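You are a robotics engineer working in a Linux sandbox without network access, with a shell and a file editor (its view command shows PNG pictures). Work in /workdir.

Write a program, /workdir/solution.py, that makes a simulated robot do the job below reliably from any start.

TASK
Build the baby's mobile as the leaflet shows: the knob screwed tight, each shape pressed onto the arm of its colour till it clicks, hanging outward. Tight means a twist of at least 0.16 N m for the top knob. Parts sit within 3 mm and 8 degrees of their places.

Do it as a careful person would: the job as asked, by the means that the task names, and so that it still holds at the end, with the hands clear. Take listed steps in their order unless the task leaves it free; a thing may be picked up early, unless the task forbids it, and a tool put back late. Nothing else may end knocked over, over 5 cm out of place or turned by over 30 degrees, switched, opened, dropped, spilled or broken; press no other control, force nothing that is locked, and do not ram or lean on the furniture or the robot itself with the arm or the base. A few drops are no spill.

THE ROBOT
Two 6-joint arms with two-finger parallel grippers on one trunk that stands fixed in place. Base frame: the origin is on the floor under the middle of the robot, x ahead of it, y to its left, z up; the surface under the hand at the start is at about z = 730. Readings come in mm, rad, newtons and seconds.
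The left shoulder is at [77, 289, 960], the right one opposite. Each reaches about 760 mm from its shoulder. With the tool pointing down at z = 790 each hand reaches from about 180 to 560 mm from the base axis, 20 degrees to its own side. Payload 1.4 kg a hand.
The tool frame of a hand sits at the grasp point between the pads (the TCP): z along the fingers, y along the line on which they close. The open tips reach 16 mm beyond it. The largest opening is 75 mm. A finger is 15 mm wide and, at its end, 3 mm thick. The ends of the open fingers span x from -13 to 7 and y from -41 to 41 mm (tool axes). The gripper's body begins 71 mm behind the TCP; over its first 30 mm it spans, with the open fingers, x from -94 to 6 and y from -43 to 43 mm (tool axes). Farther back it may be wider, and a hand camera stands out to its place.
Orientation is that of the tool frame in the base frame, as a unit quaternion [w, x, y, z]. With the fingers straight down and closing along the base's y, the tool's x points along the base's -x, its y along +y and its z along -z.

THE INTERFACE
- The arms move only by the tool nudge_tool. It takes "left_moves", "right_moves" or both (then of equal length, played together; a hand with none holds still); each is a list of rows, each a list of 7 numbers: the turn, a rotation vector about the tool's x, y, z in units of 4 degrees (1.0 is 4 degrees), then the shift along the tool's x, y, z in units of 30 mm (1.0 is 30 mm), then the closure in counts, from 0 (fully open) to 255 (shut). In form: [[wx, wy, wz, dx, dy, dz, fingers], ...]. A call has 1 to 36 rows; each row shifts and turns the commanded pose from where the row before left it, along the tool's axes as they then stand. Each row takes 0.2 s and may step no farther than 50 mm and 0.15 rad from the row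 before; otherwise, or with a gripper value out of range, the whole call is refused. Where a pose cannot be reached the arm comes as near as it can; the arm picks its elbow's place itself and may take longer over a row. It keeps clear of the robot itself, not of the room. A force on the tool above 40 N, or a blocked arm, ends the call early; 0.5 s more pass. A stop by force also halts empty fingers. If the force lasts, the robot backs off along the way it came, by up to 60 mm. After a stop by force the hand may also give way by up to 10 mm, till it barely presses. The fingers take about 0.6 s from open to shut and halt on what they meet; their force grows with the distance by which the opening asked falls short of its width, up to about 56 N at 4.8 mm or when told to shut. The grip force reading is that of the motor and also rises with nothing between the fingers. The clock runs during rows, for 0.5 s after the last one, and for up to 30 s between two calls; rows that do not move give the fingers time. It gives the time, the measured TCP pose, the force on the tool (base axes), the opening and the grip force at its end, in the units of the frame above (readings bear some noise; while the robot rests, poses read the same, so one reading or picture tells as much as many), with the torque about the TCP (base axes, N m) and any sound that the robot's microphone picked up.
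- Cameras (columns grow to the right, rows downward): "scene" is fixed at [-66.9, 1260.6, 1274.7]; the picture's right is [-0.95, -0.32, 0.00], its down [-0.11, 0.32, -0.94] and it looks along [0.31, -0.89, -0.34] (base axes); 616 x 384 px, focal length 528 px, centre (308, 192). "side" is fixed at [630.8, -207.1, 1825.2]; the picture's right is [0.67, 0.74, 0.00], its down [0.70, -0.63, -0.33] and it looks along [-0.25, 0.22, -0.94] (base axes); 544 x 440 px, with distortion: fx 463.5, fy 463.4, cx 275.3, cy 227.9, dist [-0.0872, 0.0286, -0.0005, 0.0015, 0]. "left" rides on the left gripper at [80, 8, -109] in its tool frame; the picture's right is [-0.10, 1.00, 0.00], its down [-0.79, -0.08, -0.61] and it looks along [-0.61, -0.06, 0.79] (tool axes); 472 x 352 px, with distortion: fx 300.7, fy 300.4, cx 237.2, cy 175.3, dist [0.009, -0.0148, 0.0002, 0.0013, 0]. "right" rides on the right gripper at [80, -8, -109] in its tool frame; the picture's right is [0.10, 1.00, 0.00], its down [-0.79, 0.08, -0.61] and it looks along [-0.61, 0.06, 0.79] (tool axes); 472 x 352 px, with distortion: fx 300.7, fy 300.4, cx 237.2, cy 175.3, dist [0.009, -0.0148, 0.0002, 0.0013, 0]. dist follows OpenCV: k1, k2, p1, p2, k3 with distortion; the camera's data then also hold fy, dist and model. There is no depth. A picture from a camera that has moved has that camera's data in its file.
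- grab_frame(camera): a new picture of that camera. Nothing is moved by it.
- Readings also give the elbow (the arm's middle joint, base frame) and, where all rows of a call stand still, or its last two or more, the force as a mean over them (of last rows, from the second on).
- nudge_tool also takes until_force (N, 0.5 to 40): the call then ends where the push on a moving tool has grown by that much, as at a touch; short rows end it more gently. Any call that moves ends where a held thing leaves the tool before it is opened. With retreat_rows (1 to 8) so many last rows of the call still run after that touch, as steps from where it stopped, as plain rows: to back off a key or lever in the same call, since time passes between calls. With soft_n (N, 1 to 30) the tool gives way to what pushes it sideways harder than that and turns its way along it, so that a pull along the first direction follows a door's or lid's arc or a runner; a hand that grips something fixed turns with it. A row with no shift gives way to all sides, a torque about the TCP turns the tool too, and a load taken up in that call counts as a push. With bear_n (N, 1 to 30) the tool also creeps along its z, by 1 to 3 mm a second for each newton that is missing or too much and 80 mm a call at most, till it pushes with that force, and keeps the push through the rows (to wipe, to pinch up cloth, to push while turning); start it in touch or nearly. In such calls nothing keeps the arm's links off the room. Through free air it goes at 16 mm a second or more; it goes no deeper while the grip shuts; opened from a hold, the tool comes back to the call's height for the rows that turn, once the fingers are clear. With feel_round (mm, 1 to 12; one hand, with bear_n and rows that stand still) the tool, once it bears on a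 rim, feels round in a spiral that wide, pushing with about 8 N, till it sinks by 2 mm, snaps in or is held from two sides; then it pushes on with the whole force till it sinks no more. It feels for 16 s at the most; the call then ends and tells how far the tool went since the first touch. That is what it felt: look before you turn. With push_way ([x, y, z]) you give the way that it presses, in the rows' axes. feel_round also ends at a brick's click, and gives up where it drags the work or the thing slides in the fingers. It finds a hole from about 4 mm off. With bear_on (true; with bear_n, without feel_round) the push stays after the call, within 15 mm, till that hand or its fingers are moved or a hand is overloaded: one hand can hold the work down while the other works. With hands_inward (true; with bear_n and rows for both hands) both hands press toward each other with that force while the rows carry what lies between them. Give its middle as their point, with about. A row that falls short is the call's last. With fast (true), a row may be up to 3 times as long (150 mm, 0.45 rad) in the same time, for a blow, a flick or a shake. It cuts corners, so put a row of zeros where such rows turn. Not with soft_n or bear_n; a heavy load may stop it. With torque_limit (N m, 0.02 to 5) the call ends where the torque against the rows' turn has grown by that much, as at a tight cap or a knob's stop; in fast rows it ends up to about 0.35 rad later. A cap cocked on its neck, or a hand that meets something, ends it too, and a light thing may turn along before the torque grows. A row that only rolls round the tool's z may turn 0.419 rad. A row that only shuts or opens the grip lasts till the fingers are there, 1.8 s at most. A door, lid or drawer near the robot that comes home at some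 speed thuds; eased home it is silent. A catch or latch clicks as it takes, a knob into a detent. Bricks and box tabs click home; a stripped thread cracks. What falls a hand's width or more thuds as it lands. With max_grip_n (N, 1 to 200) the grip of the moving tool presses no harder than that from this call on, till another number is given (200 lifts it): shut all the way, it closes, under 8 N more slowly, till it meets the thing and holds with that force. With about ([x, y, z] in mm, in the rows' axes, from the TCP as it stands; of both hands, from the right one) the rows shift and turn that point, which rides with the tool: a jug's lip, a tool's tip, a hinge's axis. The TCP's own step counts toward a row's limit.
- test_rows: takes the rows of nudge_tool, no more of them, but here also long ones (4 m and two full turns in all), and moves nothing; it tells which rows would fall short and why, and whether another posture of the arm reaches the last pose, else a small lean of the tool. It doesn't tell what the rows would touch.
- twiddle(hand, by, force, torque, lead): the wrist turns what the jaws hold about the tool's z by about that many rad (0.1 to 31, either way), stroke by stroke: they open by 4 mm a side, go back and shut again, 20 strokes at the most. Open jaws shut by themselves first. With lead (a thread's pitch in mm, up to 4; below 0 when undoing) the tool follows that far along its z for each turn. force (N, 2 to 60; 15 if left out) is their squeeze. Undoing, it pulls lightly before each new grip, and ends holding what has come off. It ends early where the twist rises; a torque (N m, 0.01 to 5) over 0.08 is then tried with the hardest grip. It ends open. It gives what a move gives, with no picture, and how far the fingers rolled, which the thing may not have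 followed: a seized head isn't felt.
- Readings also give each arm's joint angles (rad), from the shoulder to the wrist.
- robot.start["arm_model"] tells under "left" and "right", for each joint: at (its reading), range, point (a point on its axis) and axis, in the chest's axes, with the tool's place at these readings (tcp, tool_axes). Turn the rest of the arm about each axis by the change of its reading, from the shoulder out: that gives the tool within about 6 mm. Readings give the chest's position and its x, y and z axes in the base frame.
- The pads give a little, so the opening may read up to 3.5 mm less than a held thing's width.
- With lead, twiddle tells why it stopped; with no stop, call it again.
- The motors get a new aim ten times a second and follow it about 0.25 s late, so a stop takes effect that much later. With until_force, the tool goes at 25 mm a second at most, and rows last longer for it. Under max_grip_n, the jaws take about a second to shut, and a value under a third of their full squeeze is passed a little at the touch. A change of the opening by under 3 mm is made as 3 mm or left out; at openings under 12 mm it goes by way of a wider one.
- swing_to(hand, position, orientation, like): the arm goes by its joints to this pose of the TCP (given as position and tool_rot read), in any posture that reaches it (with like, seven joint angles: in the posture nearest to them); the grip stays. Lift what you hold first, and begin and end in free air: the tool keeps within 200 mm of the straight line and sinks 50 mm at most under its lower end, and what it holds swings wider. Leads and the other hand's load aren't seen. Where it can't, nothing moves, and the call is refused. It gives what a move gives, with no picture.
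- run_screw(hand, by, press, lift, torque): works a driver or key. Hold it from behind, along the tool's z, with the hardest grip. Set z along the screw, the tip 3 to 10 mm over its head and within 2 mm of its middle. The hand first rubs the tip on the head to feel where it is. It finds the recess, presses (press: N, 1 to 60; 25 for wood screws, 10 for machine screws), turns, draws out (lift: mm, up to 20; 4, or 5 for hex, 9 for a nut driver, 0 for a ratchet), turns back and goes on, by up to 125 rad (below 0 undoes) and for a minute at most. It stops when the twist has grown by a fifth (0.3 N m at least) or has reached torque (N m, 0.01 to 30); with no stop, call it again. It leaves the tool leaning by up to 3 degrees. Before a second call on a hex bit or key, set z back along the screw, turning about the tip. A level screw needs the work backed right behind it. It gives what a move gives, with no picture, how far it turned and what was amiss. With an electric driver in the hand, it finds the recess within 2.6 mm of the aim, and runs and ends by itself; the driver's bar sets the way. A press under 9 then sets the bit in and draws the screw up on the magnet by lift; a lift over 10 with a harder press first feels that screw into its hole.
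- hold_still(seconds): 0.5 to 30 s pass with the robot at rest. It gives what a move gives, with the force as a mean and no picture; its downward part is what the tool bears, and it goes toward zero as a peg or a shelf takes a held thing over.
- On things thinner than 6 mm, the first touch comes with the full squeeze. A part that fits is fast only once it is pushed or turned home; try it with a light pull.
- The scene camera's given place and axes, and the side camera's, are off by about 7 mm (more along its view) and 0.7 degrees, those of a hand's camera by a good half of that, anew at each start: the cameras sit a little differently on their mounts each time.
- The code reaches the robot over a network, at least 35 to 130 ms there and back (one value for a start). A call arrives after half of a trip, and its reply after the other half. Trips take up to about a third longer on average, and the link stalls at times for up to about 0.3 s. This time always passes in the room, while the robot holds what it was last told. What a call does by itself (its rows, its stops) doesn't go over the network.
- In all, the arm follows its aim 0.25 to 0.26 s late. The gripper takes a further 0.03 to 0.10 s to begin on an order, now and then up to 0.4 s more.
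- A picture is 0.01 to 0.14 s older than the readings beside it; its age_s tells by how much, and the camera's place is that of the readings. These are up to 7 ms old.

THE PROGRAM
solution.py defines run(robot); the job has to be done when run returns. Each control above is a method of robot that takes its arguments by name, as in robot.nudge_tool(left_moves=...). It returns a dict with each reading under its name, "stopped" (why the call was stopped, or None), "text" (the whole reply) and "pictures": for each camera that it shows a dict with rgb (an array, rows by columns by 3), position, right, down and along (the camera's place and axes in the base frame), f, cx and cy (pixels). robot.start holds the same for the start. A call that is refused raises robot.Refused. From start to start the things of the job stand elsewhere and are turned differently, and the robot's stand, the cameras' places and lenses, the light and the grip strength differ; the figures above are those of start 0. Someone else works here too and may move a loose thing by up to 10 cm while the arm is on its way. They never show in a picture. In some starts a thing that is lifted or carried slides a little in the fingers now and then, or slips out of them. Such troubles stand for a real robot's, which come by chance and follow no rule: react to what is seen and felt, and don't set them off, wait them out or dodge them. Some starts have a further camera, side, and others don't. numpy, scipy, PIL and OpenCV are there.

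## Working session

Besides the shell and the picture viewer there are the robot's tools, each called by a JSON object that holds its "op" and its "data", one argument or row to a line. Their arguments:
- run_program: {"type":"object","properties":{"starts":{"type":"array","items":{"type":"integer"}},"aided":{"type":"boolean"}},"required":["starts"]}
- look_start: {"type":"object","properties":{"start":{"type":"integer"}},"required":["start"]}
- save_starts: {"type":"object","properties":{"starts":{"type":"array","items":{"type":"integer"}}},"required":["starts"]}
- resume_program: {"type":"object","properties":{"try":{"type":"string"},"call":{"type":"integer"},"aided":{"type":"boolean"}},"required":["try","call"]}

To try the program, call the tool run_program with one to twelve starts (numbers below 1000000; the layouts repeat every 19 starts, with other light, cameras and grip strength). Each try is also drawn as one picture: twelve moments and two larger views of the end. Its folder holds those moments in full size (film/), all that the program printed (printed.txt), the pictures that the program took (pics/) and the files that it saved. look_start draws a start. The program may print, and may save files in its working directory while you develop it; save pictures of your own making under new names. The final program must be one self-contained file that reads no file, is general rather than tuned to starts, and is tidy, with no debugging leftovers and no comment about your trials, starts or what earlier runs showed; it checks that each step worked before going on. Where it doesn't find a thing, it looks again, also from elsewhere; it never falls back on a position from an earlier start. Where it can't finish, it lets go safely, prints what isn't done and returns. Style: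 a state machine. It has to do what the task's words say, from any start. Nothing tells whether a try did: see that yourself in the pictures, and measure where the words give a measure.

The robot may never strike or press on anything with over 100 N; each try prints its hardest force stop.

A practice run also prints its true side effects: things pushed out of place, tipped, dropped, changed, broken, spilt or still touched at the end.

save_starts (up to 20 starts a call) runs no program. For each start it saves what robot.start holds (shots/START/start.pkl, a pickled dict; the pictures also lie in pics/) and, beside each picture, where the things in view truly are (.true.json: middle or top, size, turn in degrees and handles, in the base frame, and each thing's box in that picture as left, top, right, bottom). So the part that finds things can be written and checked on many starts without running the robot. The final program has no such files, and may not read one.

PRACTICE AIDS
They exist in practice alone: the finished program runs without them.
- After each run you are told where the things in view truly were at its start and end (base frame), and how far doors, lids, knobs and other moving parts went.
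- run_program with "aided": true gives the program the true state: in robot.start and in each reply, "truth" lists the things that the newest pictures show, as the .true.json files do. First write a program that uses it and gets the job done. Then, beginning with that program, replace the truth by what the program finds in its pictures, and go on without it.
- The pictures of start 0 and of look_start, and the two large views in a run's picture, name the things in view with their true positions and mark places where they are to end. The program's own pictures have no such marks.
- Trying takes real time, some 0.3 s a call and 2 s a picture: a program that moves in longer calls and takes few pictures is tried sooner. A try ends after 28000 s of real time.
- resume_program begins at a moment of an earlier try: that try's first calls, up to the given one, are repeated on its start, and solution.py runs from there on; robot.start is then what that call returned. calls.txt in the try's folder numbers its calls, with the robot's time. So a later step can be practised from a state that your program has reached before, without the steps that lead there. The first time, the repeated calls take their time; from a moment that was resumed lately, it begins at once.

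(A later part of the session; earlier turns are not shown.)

```bash
cd /workdir && ls && wc -l src/*
```

```text
crops.py
dev
ff
kin.py
lg
mk.py
mkfinal.py
mont.py
pics
plot.py
runs
shots
solution.py
src
src_043
src_045
src_046
src_047
start0
tr.py
v
   103 src/a_head.py
    80 src/b_kin.py
   234 src/c_mesh.py
   207 src/d_est.py
   552 src/e_vis.py
   556 src/f_plan.py
   268 src/g_move.py
    55 src/h_look.py
   670 src/i_job.py
  2725 total
```

```bash
cd /workdir && cat src/i_job.py
```

```text
# ---------------------------------------------------------------------------------------------------------------------
# The job

PATIENCE = 9  # how many setbacks are borne for one part
THREAD_PITCH = 1.25
TIGHT = 0.33  # N m: the reading that proves the knob tight; about 0.1 of it is the wrist's own friction
WEDGED = 20.0  # N: open fingers that feel more than this have run against something
EMPTY = 1.5  # fingers that are closer than this hold nothing
HOVER = 3.5  # how far over its guide a part is aligned
MAST_PLAY = 1.6  # degrees by which the mast can lean in its socket
KNOB_OPENING = 52.0
KNOB_WAIST = 12 * UP
LONG_STROKE = 200  # degrees
MOST_STROKES = 80
SEARCH_SPOTS = [np.array([x, y, BOARD_Z]) for x in (250.0, 400.0, 550.0, 690.0) for y in range(-600, 601, 150)]


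class State(Enum):
    SURVEY = auto()
    CHOOSE = auto()
    LOCATE = auto()
    PICK = auto()
    CARRY = auto()
    LAY = auto()
    SLIDE_ON = auto()
    START_THREAD = auto()
    HANG_ON = auto()
    PRESS = auto()
    RELEASE = auto()
    VERIFY = auto()
    TIGHTEN = auto()
    STROKE = auto()
    TURN = auto()
    INSPECT = auto()
    RECOVER = auto()
    FINISH = auto()


class Job:
    """The state machine. Each state is a method of the same name that gives the next one."""

    def __init__(self, robot):
        self.cell = Cell(robot)
        self.world, self.hands = self.cell.world, self.cell.hands
        self.state, self.part, self.plan, self.hand = State.SURVEY, None, None, self.hands["left"]
        self.sought, self.site, self.turn_left = None, None, 0.0
        self.stroke_start, self.strokes, self.proofs = None, 0, 0
        self.engaged = self.tight = self.upright = self.inspected = False
        self.setbacks, self.shunned = Counter(), {name: [] for name in PARTS}

    def step(self):
        try:
            self.state = getattr(self, self.state.name.lower())()
        except (Setback, self.cell.robot.Refused) as trouble:
            print(f"{self.state.name.lower()} ({self.part}): {trouble}")
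            self.setbacks[self.part] += 1
            self.state = State.RECOVER

    # -- Taking stock

    def survey(self):
        """Calibrates the cameras, and looks over the whole table."""
        world, hands = self.world, self.hands.values()
        for hand in hands:
            hand.travel(view_joints(world, hand.side, *OVERVIEW))
        for hand in hands:
            hand.open(22)
            sight = hand.sight()
            sight.calibrate_mount()
            sight.calibrate_colours()
            hand.open()
        sights = [hand.sight() for hand in hands]
        for sight in sights:
            sight.calibrate_mount()
        if not find_board(world, sights):
            raise Setback("no board in sight")
        for sight in sights:
            sight.study()
            sight.note_clutter()
        for hand in hands:
            for view in VIEWS:
                hand.travel(view_joints(world, hand.side, *view))
                sights.append(hand.look())
                sights[-1].note_clutter()
            hand.travel(PARKED)
        find_leaflet(world, sights)
        return State.CHOOSE

    def choose(self):
        """Finds the next step from what the world holds."""
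        world, quitting = self.world, max(self.setbacks.values(), default=0) > PATIENCE
        if self.holding():
            self.sought = "foot"
            return State.CARRY if quitting or self.part == "foot" or "foot" in world.sure else State.LOCATE
        if quitting:
            return State.FINISH
        if "board" not in world:
            return State.SURVEY
        for self.sought in PARTS:
            if not (world.built_in(self.sought) or self.sought in world.sure):
                self.part = self.sought
                return State.LOCATE
        if self.site is None:
            self.site = choose_site(world)
        if self.foot_astray():
            return self.choose_for_site()
        for self.part in ("mast", "disc", *ARMS, "knob"):
            if not world.built_in(self.part):
                return self.take_up(self.planner().plan(self.goals(), world.pose("foot")[:3, 3]))
        shapes = [name for name in SHAPES if not world.built_in(name)]
        if not self.tight or not (shapes or self.upright):
            self.part = "knob"
            return State.TIGHTEN
        if shapes:
            self.part = shapes[0]
            self.turn_left, name, plan = plan_shapes(world, shapes, self.shunned) or (0, shapes[0], None)
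            self.part = "knob" if self.turn_left else name
            return State.TURN if self.turn_left else self.take_up(plan)
        return State.FINISH if self.inspected else State.INSPECT

    def foot_astray(self):
        return self.world.loose("foot") and norm(self.world.pose("foot")[:3, 3] - self.site) > 20

    def choose_for_site(self):
        """Clears the foot's site, then brings the foot there."""
        world = self.world
        for self.part in PARTS[1:]:
            if crowding(world, self.part, self.site) > 0:
                later = goals_of(moved_foot(world, frame(self.site)), "mast") if self.part == "mast" else []
                rests = resting_places(world, self.part, self.site, MODELS[self.part].rests())
                plan = self.planner().detour(rests, later) or self.planner().detour(rests, [])
                if plan or off_things(world, [self.part], self.site) < FOOT_RADIUS + 8:
                    return self.take_up(plan)
        self.part = "foot"
        return self.take_up(self.planner().plan(self.goals(), self.site))

    def planner(self, held_by=None, squeeze=0.0):
        return Planner(self.world, self.part, held_by, self.shunned[self.part], squeeze)

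    def goals(self):
        if self.part == "foot":
            return [Place(frame(self.site) @ spin(UP, yaw)) for yaw in range(0, 360, 30)]
        return goals_of(self.world, self.part)

    def take_up(self, plan):
        """Sets out on a transfer. If there is none, the part is first brought to a handier place."""
        if plan is None and self.part != "foot":
            self.setbacks[self.part] += 1
            for squeeze in (0, 1.5, 3, 4.5, 6):
                plan = plan or self.planner(squeeze=squeeze).plan([], self.site)
        if plan is None:
            raise Setback("no grasp in reach")
        self.plan, self.hand = plan, self.hands[plan.side]
        return State.PICK

    def holding(self):
        return bool(self.world.children(self.hand.side))

    def view(self, spot, distances):
        """Looks down on a spot with the nearer hand, or else with the other. None if neither can."""
        empty = [hand for hand in self.hands.values() if not self.world.children(hand.side)]
        for hand in sorted(empty, key=lambda hand: norm(spot - SHOULDERS[hand.side])):
            hand.open()
            if norm((spot - hand.other.pose[:3, 3])[:2]) < 260:
                hand.other.travel(PARKED, polite=True)
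            lean, sought = np.append(RANDOM.normal(0, 0.2, 2), 1), self.world.mobile() if self.sought == "foot" else [self.sought]
            joints = hand.vantage(spot + 12 * UP, distances, lean, 55, through=sought)
            if joints is not None:
                hand.travel(joints, polite=True)
                sight = hand.look()
                sight.review()
                return sight
        return None

    def locate(self):
        """Takes close looks at the part till it is sure how it lies. If it isn't there, searches the whole table."""
        world, name = self.world, self.sought
        distances = (270, 380) if name in ARMS or name in ("mast", "foot") else (200, 340)
        if world.children(name):
            return self.locate_mobile()
        tried, spots = [], list(SEARCH_SPOTS)
        usual = world.hints[name][0] if world.hints[name] else world.pose("board")[:3, 3]
        while name not in world.sure:
            if name in world:
                sights = [self.view(world.middle(name), distances) for _ in range(3) if name in world and name not in world.sure]
                if name in world and any(name in sight.matches for sight in sights if sight):
                    world.sure.add(name)
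                elif name in world:
                    world.forget(name)
                continue
            hints = [hint for hint in world.hints[name] if sum(norm(hint - spot) < 60 for spot in tried) < 2]
            if hints and len(tried) < 8 + 2 * (len(SEARCH_SPOTS) - len(spots)):
                spot = max(hints, key=lambda hint: sum(norm(hint - other) < 45 for other in hints)
                           + min(0, off_edge(world, hint)) / 40)
            elif spots:
                spot = spots.pop(np.argmin([norm(spot - usual) for spot in spots]))
            else:
                self.setbacks[name] += PATIENCE // 2
                raise Setback("not found")
            tried.append(spot)
            self.view(spot, distances)
        return State.CHOOSE

    def locate_mobile(self):
        for _ in range(6):
            self.view(self.world.pose("foot")[:3, 3] + 90 * UP, (380, 480))
            if "foot" in self.world.sure:
                return State.CHOOSE
        raise Setback("the mobile doesn't show as it was built")

    # -- Picking, carrying and laying down

    def pick(self):
        world, name, plan, hand = self.world, self.part, self.plan, self.hand
        planned, point = world.pose(name), carried(inverse(plan.grasp), plan.point)
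        hand.open(plan.width + 2 * FINGER_PLAY)
        hand.travel(hand.reach(planned @ plan.grasp @ shift(z=-BACK_OFF)))
        seen = name in hand.look().matches
        if name not in world or norm(world.middle(name) - carried(planned, MODELS[name].middle)) > 9:
            world.sure.discard(name)
            raise Setback("it has been moved")
        self.shunned[name].append(plan)
        hand.line(self.grasp_pose() @ shift(z=-20))
        if not (name in hand.look().matches or seen) or name not in world:
            raise Setback("it doesn't show where the hand expects it")
        hand.settle(self.grasp_pose() @ shift(z=-20), point, 1.2, 3)
        tool = self.grasp_pose()
        hand.line(shift(z=1) @ tool, 8, free=False)
        for attempt in range(8):
            log('near grasp', hand.miss(tool, point))
            if norm(hand.miss(tool, point)) < 1.2 + 0.25 * attempt or norm(hand.force) > WEDGED:
                break
            hand.shove(hand.miss(tool, point) * (0.5 if attempt else 0.9), point)
        log('at grasp', hand.miss(tool, point), hand.force)
        if norm(hand.miss(tool, point)) > 5 or norm(hand.force) > WEDGED:
            raise Setback("the fingers don't get round it")
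        hand.grip()
        log('gripped', hand.opening, plan.width)
        if not EMPTY < hand.opening < plan.width + 5:
            raise Setback(f"the fingers are {hand.opening:.0f} mm apart, not {plan.width:.0f}")
        self.engaged = self.cell.clicked = False
        world.attach(name, hand.side, spread(1.5, 1.5, 2, 2) if plan.firm else spread(2.5, 2.5, 7, 7))
        hand.line(shift(z=LIFT) @ hand.pose, 8, free=False)
        hand.learn(1.0)
        missed = hand.look().missed
        if hand.opening < EMPTY or (name in missed and missed[name].filled < 0.2):
            world.forget(name)
            raise Setback("it hasn't come up with the hand")
        log('lifted', hand.opening, between(inverse(plan.grasp), world.value[name]) * (1, 1, 1, 57, 57, 57))
        if name not in missed:
            self.shunned[name].pop()
        return State.CARRY

    def grasp_pose(self):
        return self.world.pose(self.part) @ self.plan.grasp

    def check_load(self):
        """Looks at the held part, which has to sit in the hand as planned if it is to be put on its seat."""
        if self.hand.opening < EMPTY:
            raise Setback("it has slipped out")
        for _ in range(2):
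            sight = self.hand.look()
            if self.plan.goal.seat is None or (self.part not in sight.missed and self.hand.opening > self.plan.width - 6.5):
                return sight
        self.give_up_grasp("it doesn't sit in the hand as it should")

    def give_up_grasp(self, why):
        """Marks the grasp as unfit, so that the part is laid down and taken in another way."""
        self.shunned[self.part].append(self.plan)
        self.plan = self.plan._replace(firm=False)
        raise Setback(why)

    def carry(self):
        """Plans anew for the part as it sits in the fingers, and takes it over its goal."""
        world, hand, goal = self.world, self.hand, self.plan.goal
        blocked = self.part == "mast" and self.foot_astray() if goal.seat else self.place_taken()
        goals = self.goals() if goal.seat or self.part == "foot" else [goal]
        site = world.pose("foot")[:3, 3] if world.children("foot") else self.site
        plan = self.planner(self.plan).plan([] if blocked or self.setbacks[self.part] > PATIENCE else goals, site)
        if plan is None:
            raise Setback("there is no place for it")
        self.plan = plan
        hand.travel(hand.reach(self.over_goal(plan.goal.rise + 5)))
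        self.check_load()
        if plan.goal.seat is None:
            return State.LAY
        self.check_seat()
        return State.HANG_ON if self.part in SHAPES else State.START_THREAD if self.part == "knob" else State.SLIDE_ON

    def place_taken(self):
        loose = [name for name in self.world.things() if self.world.loose(name)]
        return off_things(self.world, loose, carried(self.goal_pose(), MODELS[self.part].cloud)).min() < 3

    def goal_pose(self):
        seat = self.plan.goal.seat
        return self.world.pose(seat.parent) @ seat.pose if seat else self.plan.goal.pose

    def over_goal(self, height):
        """The tool's pose with which the part is this far over its goal."""
        goal = self.goal_pose()
        way = goal[:3, 2] if self.plan.goal.seat else UP
        return frame(height * way) @ goal @ inverse(self.world.value[self.part])

    def misfit(self):
        return between(self.goal_pose(), self.world.pose(self.part))

    def mouth(self):
        """The held part's origin in the tool frame."""
        return self.world.value[self.part][:3, 3]

    def let_go(self):
        self.hand.open(self.hand.opening + 3 + 2 * FINGER_PLAY)

    def lay(self):
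        world, name, hand = self.world, self.part, self.hand
        if self.place_taken():
            raise Setback("its place has been taken")
        hand.line(self.over_goal(6))
        hand.settle(self.over_goal(6), self.mouth(), 2, 2)
        if name == "foot":
            hand.droop = DROOP
        hand.line(self.over_goal(-0.7), 4, free=False)
        log('down', self.misfit(), hand.force)
        self.let_go()
        world.add(name, None, self.plan.goal.pose, spread(3, 3, 4, 4))
        if name == "foot":
            world.rest(name)
        hand.line(hand.pose @ shift(z=-BACK_OFF))
        hand.look().review()
        return State.CHOOSE
< truncated lines 331-379 >
...ange(5):
            hand.settle(frame(aside) @ self.over_goal(height), self.mouth(), 0.6, 4)
            if attempt and self.weakest()[1] > 0.5:
                self.watch_seat()
            self.check_fit(0.2)
            miss = norm(hand.miss(frame(aside) @ self.over_goal(height), self.mouth())[:2])
            if max(miss - 0.2, self.weakest()[1]) < 0.5 + 0.1 * attempt and norm(self.misfit()[3:]) < 1.5 * DEGREE:
                return

    def guided(self, depth):
        return self.misfit()[2] < self.plan.goal.seat.entry - 0.55 * depth and norm(self.misfit()[:2]) < 3

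    def mast_lifted(self):
        """Whether the mast has come up with the held part."""
        world, before = self.world, copy.deepcopy(self.world.__dict__)
        world.loosen("mast", spread(0, 4, 0, 0) + 4 * WOBBLE)
        self.hand.other.look()
        self.hand.look()
        risen = (world.value["mast"] - upright(world.value["mast"]))[2, 3]
        world.__dict__ = before
        log('risen %.1f' % risen, full('mast'))
        return risen > 2.5

    def guide_on(self, depth, pecks):
        """Lowers the part by some depth onto the guide of its seat. While it lands on top of it, tries again.

        That it has gone on is felt, or else seen; a shape's pin yields too easily to be felt. The part may also catch
        on its guide just as the hand rises again.
        """
        hand, goal = self.hand, self.plan.goal
        self.watch_seat()
        hand.other.look()
        self.check_seat()
        hand.settle(self.over_goal(goal.rise - 5), self.mouth(), 1.2, 3)
        self.check_fit(0.2)
        for peck in range(pecks):
            self.align(goal.seat.entry + HOVER, RANDOM.normal(0, min(0.15 * peck, 0.7), 3) * (1, 1, 0))
            drop = self.misfit()[2] - goal.seat.entry + depth + 1.5
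            hand.shove(-drop * UP, self.mouth())
            log('peck', peck, self.misfit() * (1, 1, 1, 57, 57, 57), hand.force)
            if not (self.cell.clicked or (self.part not in SHAPES and self.guided(depth) and hand.force[2] < 2)):
                self.check_fit(1)
            self.engaged = self.cell.clicked or self.guided(depth)
            if not self.engaged:
                hand.shove(drop * UP, self.mouth())
                self.engaged = self.cell.clicked or (self.part != "mast" and self.mast_lifted())
                if self.engaged:
                    hand.shove(-drop * UP, self.mouth())
            if self.engaged:
                return
        self.give_up_grasp("it doesn't go onto its seat")

    def slide_on(self):
        """The mast is pushed down to the bottom of its socket; the disc and the arms slide home once they are guided."""
        hand, entry = self.hand, self.plan.goal.seat.entry
        self.guide_on(6, 6)
        lowest = 0 if self.part == "mast" else max(0, entry - 14)
        hand.line(self.over_goal(lowest), 4, free=False)
        for newtons in (3, 5, 5, 8, 8, 8):
            log('slid', self.misfit() * (1, 1, 1, 57, 57, 57), hand.force)
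            if self.misfit()[2] < lowest + 2:
                break
            hand.push(self.over_goal(max(lowest, self.misfit()[2] - 4)), -newtons * UP, self.mouth())
            self.check_fit(0.5)
        hand.push(self.over_goal(max(0, self.misfit()[2])), 0 * UP, self.mouth())
        return State.RELEASE

    def start_thread(self):
        """Lowers the knob onto its stud, and gives it a first stroke."""
        hand = self.hand
        self.guide_on(4.5, 14)
        hand.sweep(stroke_from(self.world, hand.side, self.goal_pose(), self.over_goal(0), 120, BACK_OFF), -3 * UP)
        hand.push(hand.pose, 0 * UP, self.mouth())
        return State.RELEASE

    def hang_on(self):
        """Lowers a shape's cap over its pin."""
        self.upright = self.inspected = False
        self.guide_on(6.5, 8)
        return State.PRESS

    def press(self):
        """Presses the cap ever harder till it clicks, and rocks it in case it binds.

        The hand aims at where the pin gets as the mast leans and turns in its socket, and pushes somewhat toward the
        foot, lest it tip.
        """
        world, hand, seat = self.world, self.hand, self.plan.goal.seat
        mast, outward = world.value["mast"], (world.value[seat.parent] @ seat.pose)[:3, 0]
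        way = world.pose("mast")[:3, :3] @ (-0.25 * outward) - UP
        rocks = [np.eye(4)] + [spin(axis, degrees) for axis in (LEFT, AHEAD) for degrees in (2.5, -2.5)]
        for newtons, rock in [(8, rocks[0]), (12, rocks[0]), *product((16, 22, 28), rocks)]:
            if self.cell.clicked or norm(hand.force) > 32:
                break
            world.reset("mast", leaning(mast, outward, MAST_PLAY + 0.06 * newtons), 4 * WOBBLE)
            along = spin(UP, np.clip(0.7 * self.misfit()[1], -2.5, 2.5))
            tool = self.goal_pose() @ shift(z=2) @ along @ rock @ inverse(world.value[self.part])
            hand.push(tool, newtons * way, self.mouth(), 5)
            log('press', newtons, self.cell.clicked, self.misfit() * (1, 1, 1, 57, 57, 57), hand.force @ self.goal_pose()[:3, :3], full('foot'), full('mast'))
        world.reset("mast", leaning(mast, outward, MAST_PLAY), 4 * WOBBLE)
        hand.push(self.over_goal(0 if self.cell.clicked else 2), -UP, self.mouth(), 8)
        return State.RELEASE

    def release(self):
        """Lets go of a part on its seat. One that may have taken hold there is never lifted."""
        world, name, hand, seat = self.world, self.part, self.hand, self.plan.goal.seat
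        height_doubt = 0.2 if self.cell.clicked else 2 + max(0, self.misfit()[2]) / 2
        self.let_go()
        world.rest("foot")
        world.add(name, seat.parent, seat.pose, spread(0.2, 1 if name == "knob" else height_doubt, 0.7, 2))
        world.loosen("mast", 4 * WOBBLE)
        hand.line(hand.pose @ shift(z=-BACK_OFF))
        return State.VERIFY

    def verify(self):
        """Checks that the part is on its seat. If it has stopped short of it, it counts as loose and is picked again."""
        world, name, hand, seat = self.world, self.part, self.hand, self.plan.goal.seat
        hand.look()
        hand.other.look()
        for _ in range(3):
            if not world.best_view[name] or world.doubt(seat.parent, name)[2, 2] > 0.7 ** 2:
                self.watch(world.pose(name)[:3, 3], 0.3, (200, 380), avoid=[UP], through=(name, seat.parent))
                hand.other.look()
        log('seated', self.misfit() * (1, 1, 1, 57, 57, 57), world.pose('mast')[:2, 2] * 57, world.doubt(seat.parent, name)[2, 2] ** 0.5)
        if not world.best_view[name]:
            world.forget(name)
            raise Setback("it doesn't show on its seat")
        if not self.cell.clicked and self.misfit()[2] > (1.6 if name in SHAPES else 4):
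            world.attach(name, None, PLAY)
            self.give_up_grasp("it hasn't gone home")
        world.sure.add(name)
        return State.CHOOSE

    # -- Turning the knob, and with it the mobile

    def come_over_knob(self, degrees):
        """Brings a hand over the knob, to the start of its best stroke of at most these degrees."""
        world = self.world
        level = world.pose("foot") @ upright(world.value["mast"]) @ world.value["knob"] @ frame(KNOB_WAIST)
        side, self.stroke_start = plan_stroke(world, level, degrees)
        if side is None:
            raise Setback("no hand reaches the knob")
        hand, planned = self.hands[side], carried(world.pose("knob"), KNOB_WAIST)
        self.hand = hand
        hand.open(KNOB_OPENING)
        hand.travel(hand.reach(frame(planned - level[:3, 3]) @ self.stroke_start @ shift(z=-KNOB_BACK_OFF)))
        hand.look()
        if "foot" not in world.sure or norm(carried(world.pose("knob"), KNOB_WAIST) - planned) > 9:
            raise Setback("the mobile isn't where it was")

    def take_knob(self, degrees):
        """Grips the knob. Gives the tool's poses in a stroke of at most these degrees, with the mast upright."""
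        world, hand, centre = self.world, self.hand, carried(self.world.pose("knob"), KNOB_WAIST)
        self.strokes += 1
        if self.strokes > MOST_STROKES:
            raise Setback("the strokes don't get anywhere")
        tool = frame(centre - carried(self.stroke_start, PAD)) @ self.stroke_start
        hand.line(tool, 8)
        hand.settle(tool, PAD, 1.3, 3)
        hand.grip()
        log('top grip', hand.opening, self.cell.reply[hand.side + '_finger_force'])
        if abs(hand.opening - 28) > 4.5:
            raise Setback("the knob isn't between the fingers")
        tool = frame((world.pose("foot")[:3, 3] - centre) * (1, 1, 0)) @ tool
        stroke = stroke_from(world, hand.side, world.pose("foot"), tool, degrees, KNOB_BACK_OFF, 0.06)
        if STROKE_STEP * len(stroke) < min(45, degrees):
            raise Setback("the hand can't turn the knob from here")
        return stroke

    def turned_since(self, yaw, hands):
        """Looks how the mobile stands. Gives the degrees by which it has turned clockwise from this yaw."""
        sights = [hand.sight() for hand in hands]
        if not any(sight.find_mobile(15) for sight in sights):
            raise Setback("the mobile's arms don't show")
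        for sight in sights:
            sight.study()
        return (yaw - yaw_of(self.world.pose("mast")) + 30) % 360 - 30

    def tighten(self):
        """Brings one hand over the knob, and the other to where it can watch.

        This is done once more at the end, since the strokes also set the mast upright.
        """
        world, self.proofs = self.world, 0
        self.come_over_knob(LONG_STROKE)
        stroke = stroke_from(world, self.hand.side, world.pose("knob"), self.stroke_start, LONG_STROKE, KNOB_BACK_OFF)
        postures = [self.hand.reach(tool) for tool in stroke[::6]]
        self.watch(world.middle("knob") - 20 * UP, 0.6, (320, 430), through=PARTS, others=postures)
        self.hand.other.look()
        return State.STROKE

    def stroke(self):
        """Turns the knob once. It is tight when it is down and has twice withstood the twist that is asked for.

        The foot slips on the felt only at a greater twist than that, the more so as the hand bears down on it.
        """
        world, hand = self.world, self.hand
        stroke = self.take_knob(75 if self.proofs else LONG_STROKE)
        hand.sweep(stroke, (-7 if self.proofs else -2) * UP)
        strained, degrees = hand.torque[2] > TIGHT, STROKE_STEP * (len(stroke) - 1)
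        log('stroke', len(stroke), hand.force, hand.torque)
        if self.proofs:
            hand.push(stroke[-1], 0 * UP, PAD)
        hand.open(KNOB_OPENING)
        world.value["knob"] = shift(z=max(STACK_TOP, world.value["knob"][2, 3] - THREAD_PITCH * degrees / 360))
        world.loosen("knob", spread(0, 0.4, 0.2, 0))
        world.loosen("mast", WOBBLE)
        dragged = self.turned_since(yaw_of(world.pose("mast")), (hand.other, hand))
        log('turned %.0f of %.0f' % (dragged, degrees), 'knob', world.value['knob'][:3, 3], 'foot', world.pose('foot')[:3, 3], world.pose('mast')[:2, 2] * 57, full('knob'))
        self.proofs += (strained or dragged > 12) and world.value["knob"][2, 3] < STACK_TOP + 1.5
        if self.proofs == 2:
            self.tight = self.upright = True
            hand.line(hand.pose @ shift(z=-KNOB_BACK_OFF))
            return State.CHOOSE
        hand.sweep([*stroke[::-3], stroke[0]], fast=True)
        return State.STROKE

    def turn(self):
        """Turns the mobile on the felt by its tight knob, on which the fingers slip a little.

        As it turns it slides easily, and is drawn back toward its site.
        """
        world, yaw, wanted = self.world, yaw_of(self.world.pose("mast")), min(self.turn_left + STROKE_STEP, LONG_STROKE)
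        self.come_over_knob(wanted)
        hand, stroke = self.hand, self.take_knob(wanted)
        degrees = STROKE_STEP * (len(stroke) - 2)
        pull = (self.site - world.pose("foot")[:3, 3]) * (1, 1, 0)
        pull *= min(1, degrees / 15 / (norm(pull) + 1e-6))
        stroke = [frame(pull * part) @ tool for part, tool in zip(np.linspace(0, 1, len(stroke)), stroke)]
        world.loosen("foot", spread(3, 0, 0, 6))
        world.value["foot"] = frame(pull) @ world.value["foot"] @ spin(UP, -degrees)
        world.reset("mast", upright(world.value["mast"]), 4 * WOBBLE)
        hand.sweep(stroke)
        log('hub stroke', degrees, self.turn_left, hand.force, hand.torque, hand.miss(stroke[-1], PAD))
        hand.settle(stroke[-1], PAD, 1.0, 2)
        hand.open(KNOB_OPENING)
        hand.line(hand.pose @ shift(z=-KNOB_BACK_OFF))
        self.turn_left -= self.turned_since(yaw, [hand])
        log('after turn', world.pose('foot')[:3, 3], world.pose('mast')[:2, 2] * 57, full('foot'), full('mast'), self.turn_left)
        if self.turn_left > 10:
            return State.TURN
        world.sure.discard("foot")
        return State.CHOOSE

    # -- Ending

    def inspect(self):
        """Looks at the mobile from both sides: every shape has to hang on its pin."""
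        world, seen = self.world, set()
        for name in SHAPES:
            if name not in seen:
                self.part = self.sought = name
                sights = [self.view(world.middle(name) + 30 * UP, (230, 380)) for _ in range(2)]
                seen.update(*(sight.matches for sight in sights if sight))
            if name not in seen:
                world.forget(name)
                raise Setback("it doesn't hang on its pin any more")
        self.inspected = True
        return State.CHOOSE

    def recover(self):
        """Frees the hand, and gives up the belief in a load that isn't there."""
        world, hand = self.world, self.hand
        if self.setbacks[self.part] > PATIENCE + 5:
            return State.FINISH
        hand.play([], rest=2)
        if self.holding() and hand.opening < EMPTY:
            world.forget(self.part)
        if self.holding() and self.plan.goal.seat and (self.engaged or self.cell.clicked):
            return State.RELEASE
        if not self.holding() and hand.closure == 255:
            self.let_go()
        with suppress(Setback):
            hand.withdraw()
        if "board" in world:
            hand.look()
        world.sure.discard(self.part)
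        return State.CHOOSE

    def finish(self):
        """Sets down what is still held, and takes the hands clear."""
        for hand in self.hands.values():
            with suppress(Setback, self.cell.robot.Refused):
                for name in self.world.children(hand.side):
                    hand.set_down()
                    self.world.forget(name)
                hand.open()
                hand.withdraw()
                hand.travel(PARKED, polite=True)
        undone = [name for name in PARTS[1:] if not self.world.built_in(name)] + ["tightening the knob"] * (not self.tight)
        print("Not done: " + ", ".join(undone) if undone else "The mobile is built.")
        return None
```

```bash
cd /workdir && sed -n 325,382p src/i_job.py
```

```text
        world.add(name, None, self.plan.goal.pose, spread(3, 3, 4, 4))
        if name == "foot":
            world.rest(name)
        hand.line(hand.pose @ shift(z=-BACK_OFF))
        hand.look().review()
        return State.CHOOSE

    # -- Putting parts on their seats

    def weakest(self):
        """The level direction in which the part's place over its seat is least sure, and the deviation in it."""
        turn = self.world.pose(self.part)[:2, :3]
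        values, vectors = np.linalg.eigh(turn @ self.world.doubt(self.plan.goal.seat.parent, self.part)[:3, :3] @ turn.T)
        return np.append(vectors[:, 1], 0), np.sqrt(values[1])

    def watch(self, point, rise=0.7, distances=(230, 400), **options):
        """Brings the other hand to where it sees a point from the side."""
        other = self.hand.other
        other.open()
        way = unit((SHOULDERS[other.side] - point) * (1, 1, 0)) + rise * UP
        joints = other.vantage(point, distances, way, 70, **options)
        log('vantage', joints)
        other.travel(PARKED if joints is None else joints, polite=True)

    def watch_seat(self):
        seat, ends = self.plan.goal.seat, (self.over_goal(0), self.over_goal(0) @ shift(z=-BACK_OFF))
        self.watch(carried(self.goal_pose(), seat.entry * UP), avoid=[self.weakest()[0]], through=(self.part, seat.parent),
                   others=[self.hand.reach(end) for end in ends])

    def check_seat(self):
        if self.plan.goal.seat.parent not in self.world or norm(between(self.plan.goal.pose, self.goal_pose())[:3]) > 35:
            self.world.sure.discard("foot")
            raise Setback("its seat has moved")
        if "foot" not in self.world.sure and self.part != "mast":
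            raise Setback("its seat isn't where it was")

    def check_fit(self, jolt):
        """Looks at the part and its seat with both cameras, after a touch that may have shifted both by this much."""
        pivot = adjoint(inverse(self.world.value[self.part]) @ shift(z=8))[:, 4] * 3 * DEGREE
        self.world.loosen(self.part, jolt ** 2 * (spread(0.5, 0.5, 0.5, 0.5) + np.outer(pivot, pivot)))
        if self.part != "mast":
            self.world.loosen("mast", jolt ** 2 * 4 * WOBBLE)
        if self.part in SHAPES:
            self.world.loosen(self.plan.goal.seat.parent, jolt ** 2 * spread(0, 0, 0.3, 0.7))
        sights = self.check_load(), self.hand.other.look()
        if any(sight.confirms() for sight in sights):
            self.world.sure.add("foot")
        self.check_seat()
        log('fit', self.misfit() * (1, 1, 1, 57, 57, 57), '%.2f' % self.weakest()[1], self.hand.force, 'mast', twist(self.world.pose('mast'))[:2], self.world.pose('mast')[:2, 2] * 57)

    def align(self, height, aside):
        """Holds the part over its seat, and corrects its place by both cameras."""
        hand = self.hand
        hand.line(frame(aside) @ self.over_goal(height), 6)
        for attempt in range(5):
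            hand.settle(frame(aside) @ self.over_goal(height), self.mouth(), 0.6, 4)
            if attempt and self.weakest()[1] > 0.5:
                self.watch_seat()
```

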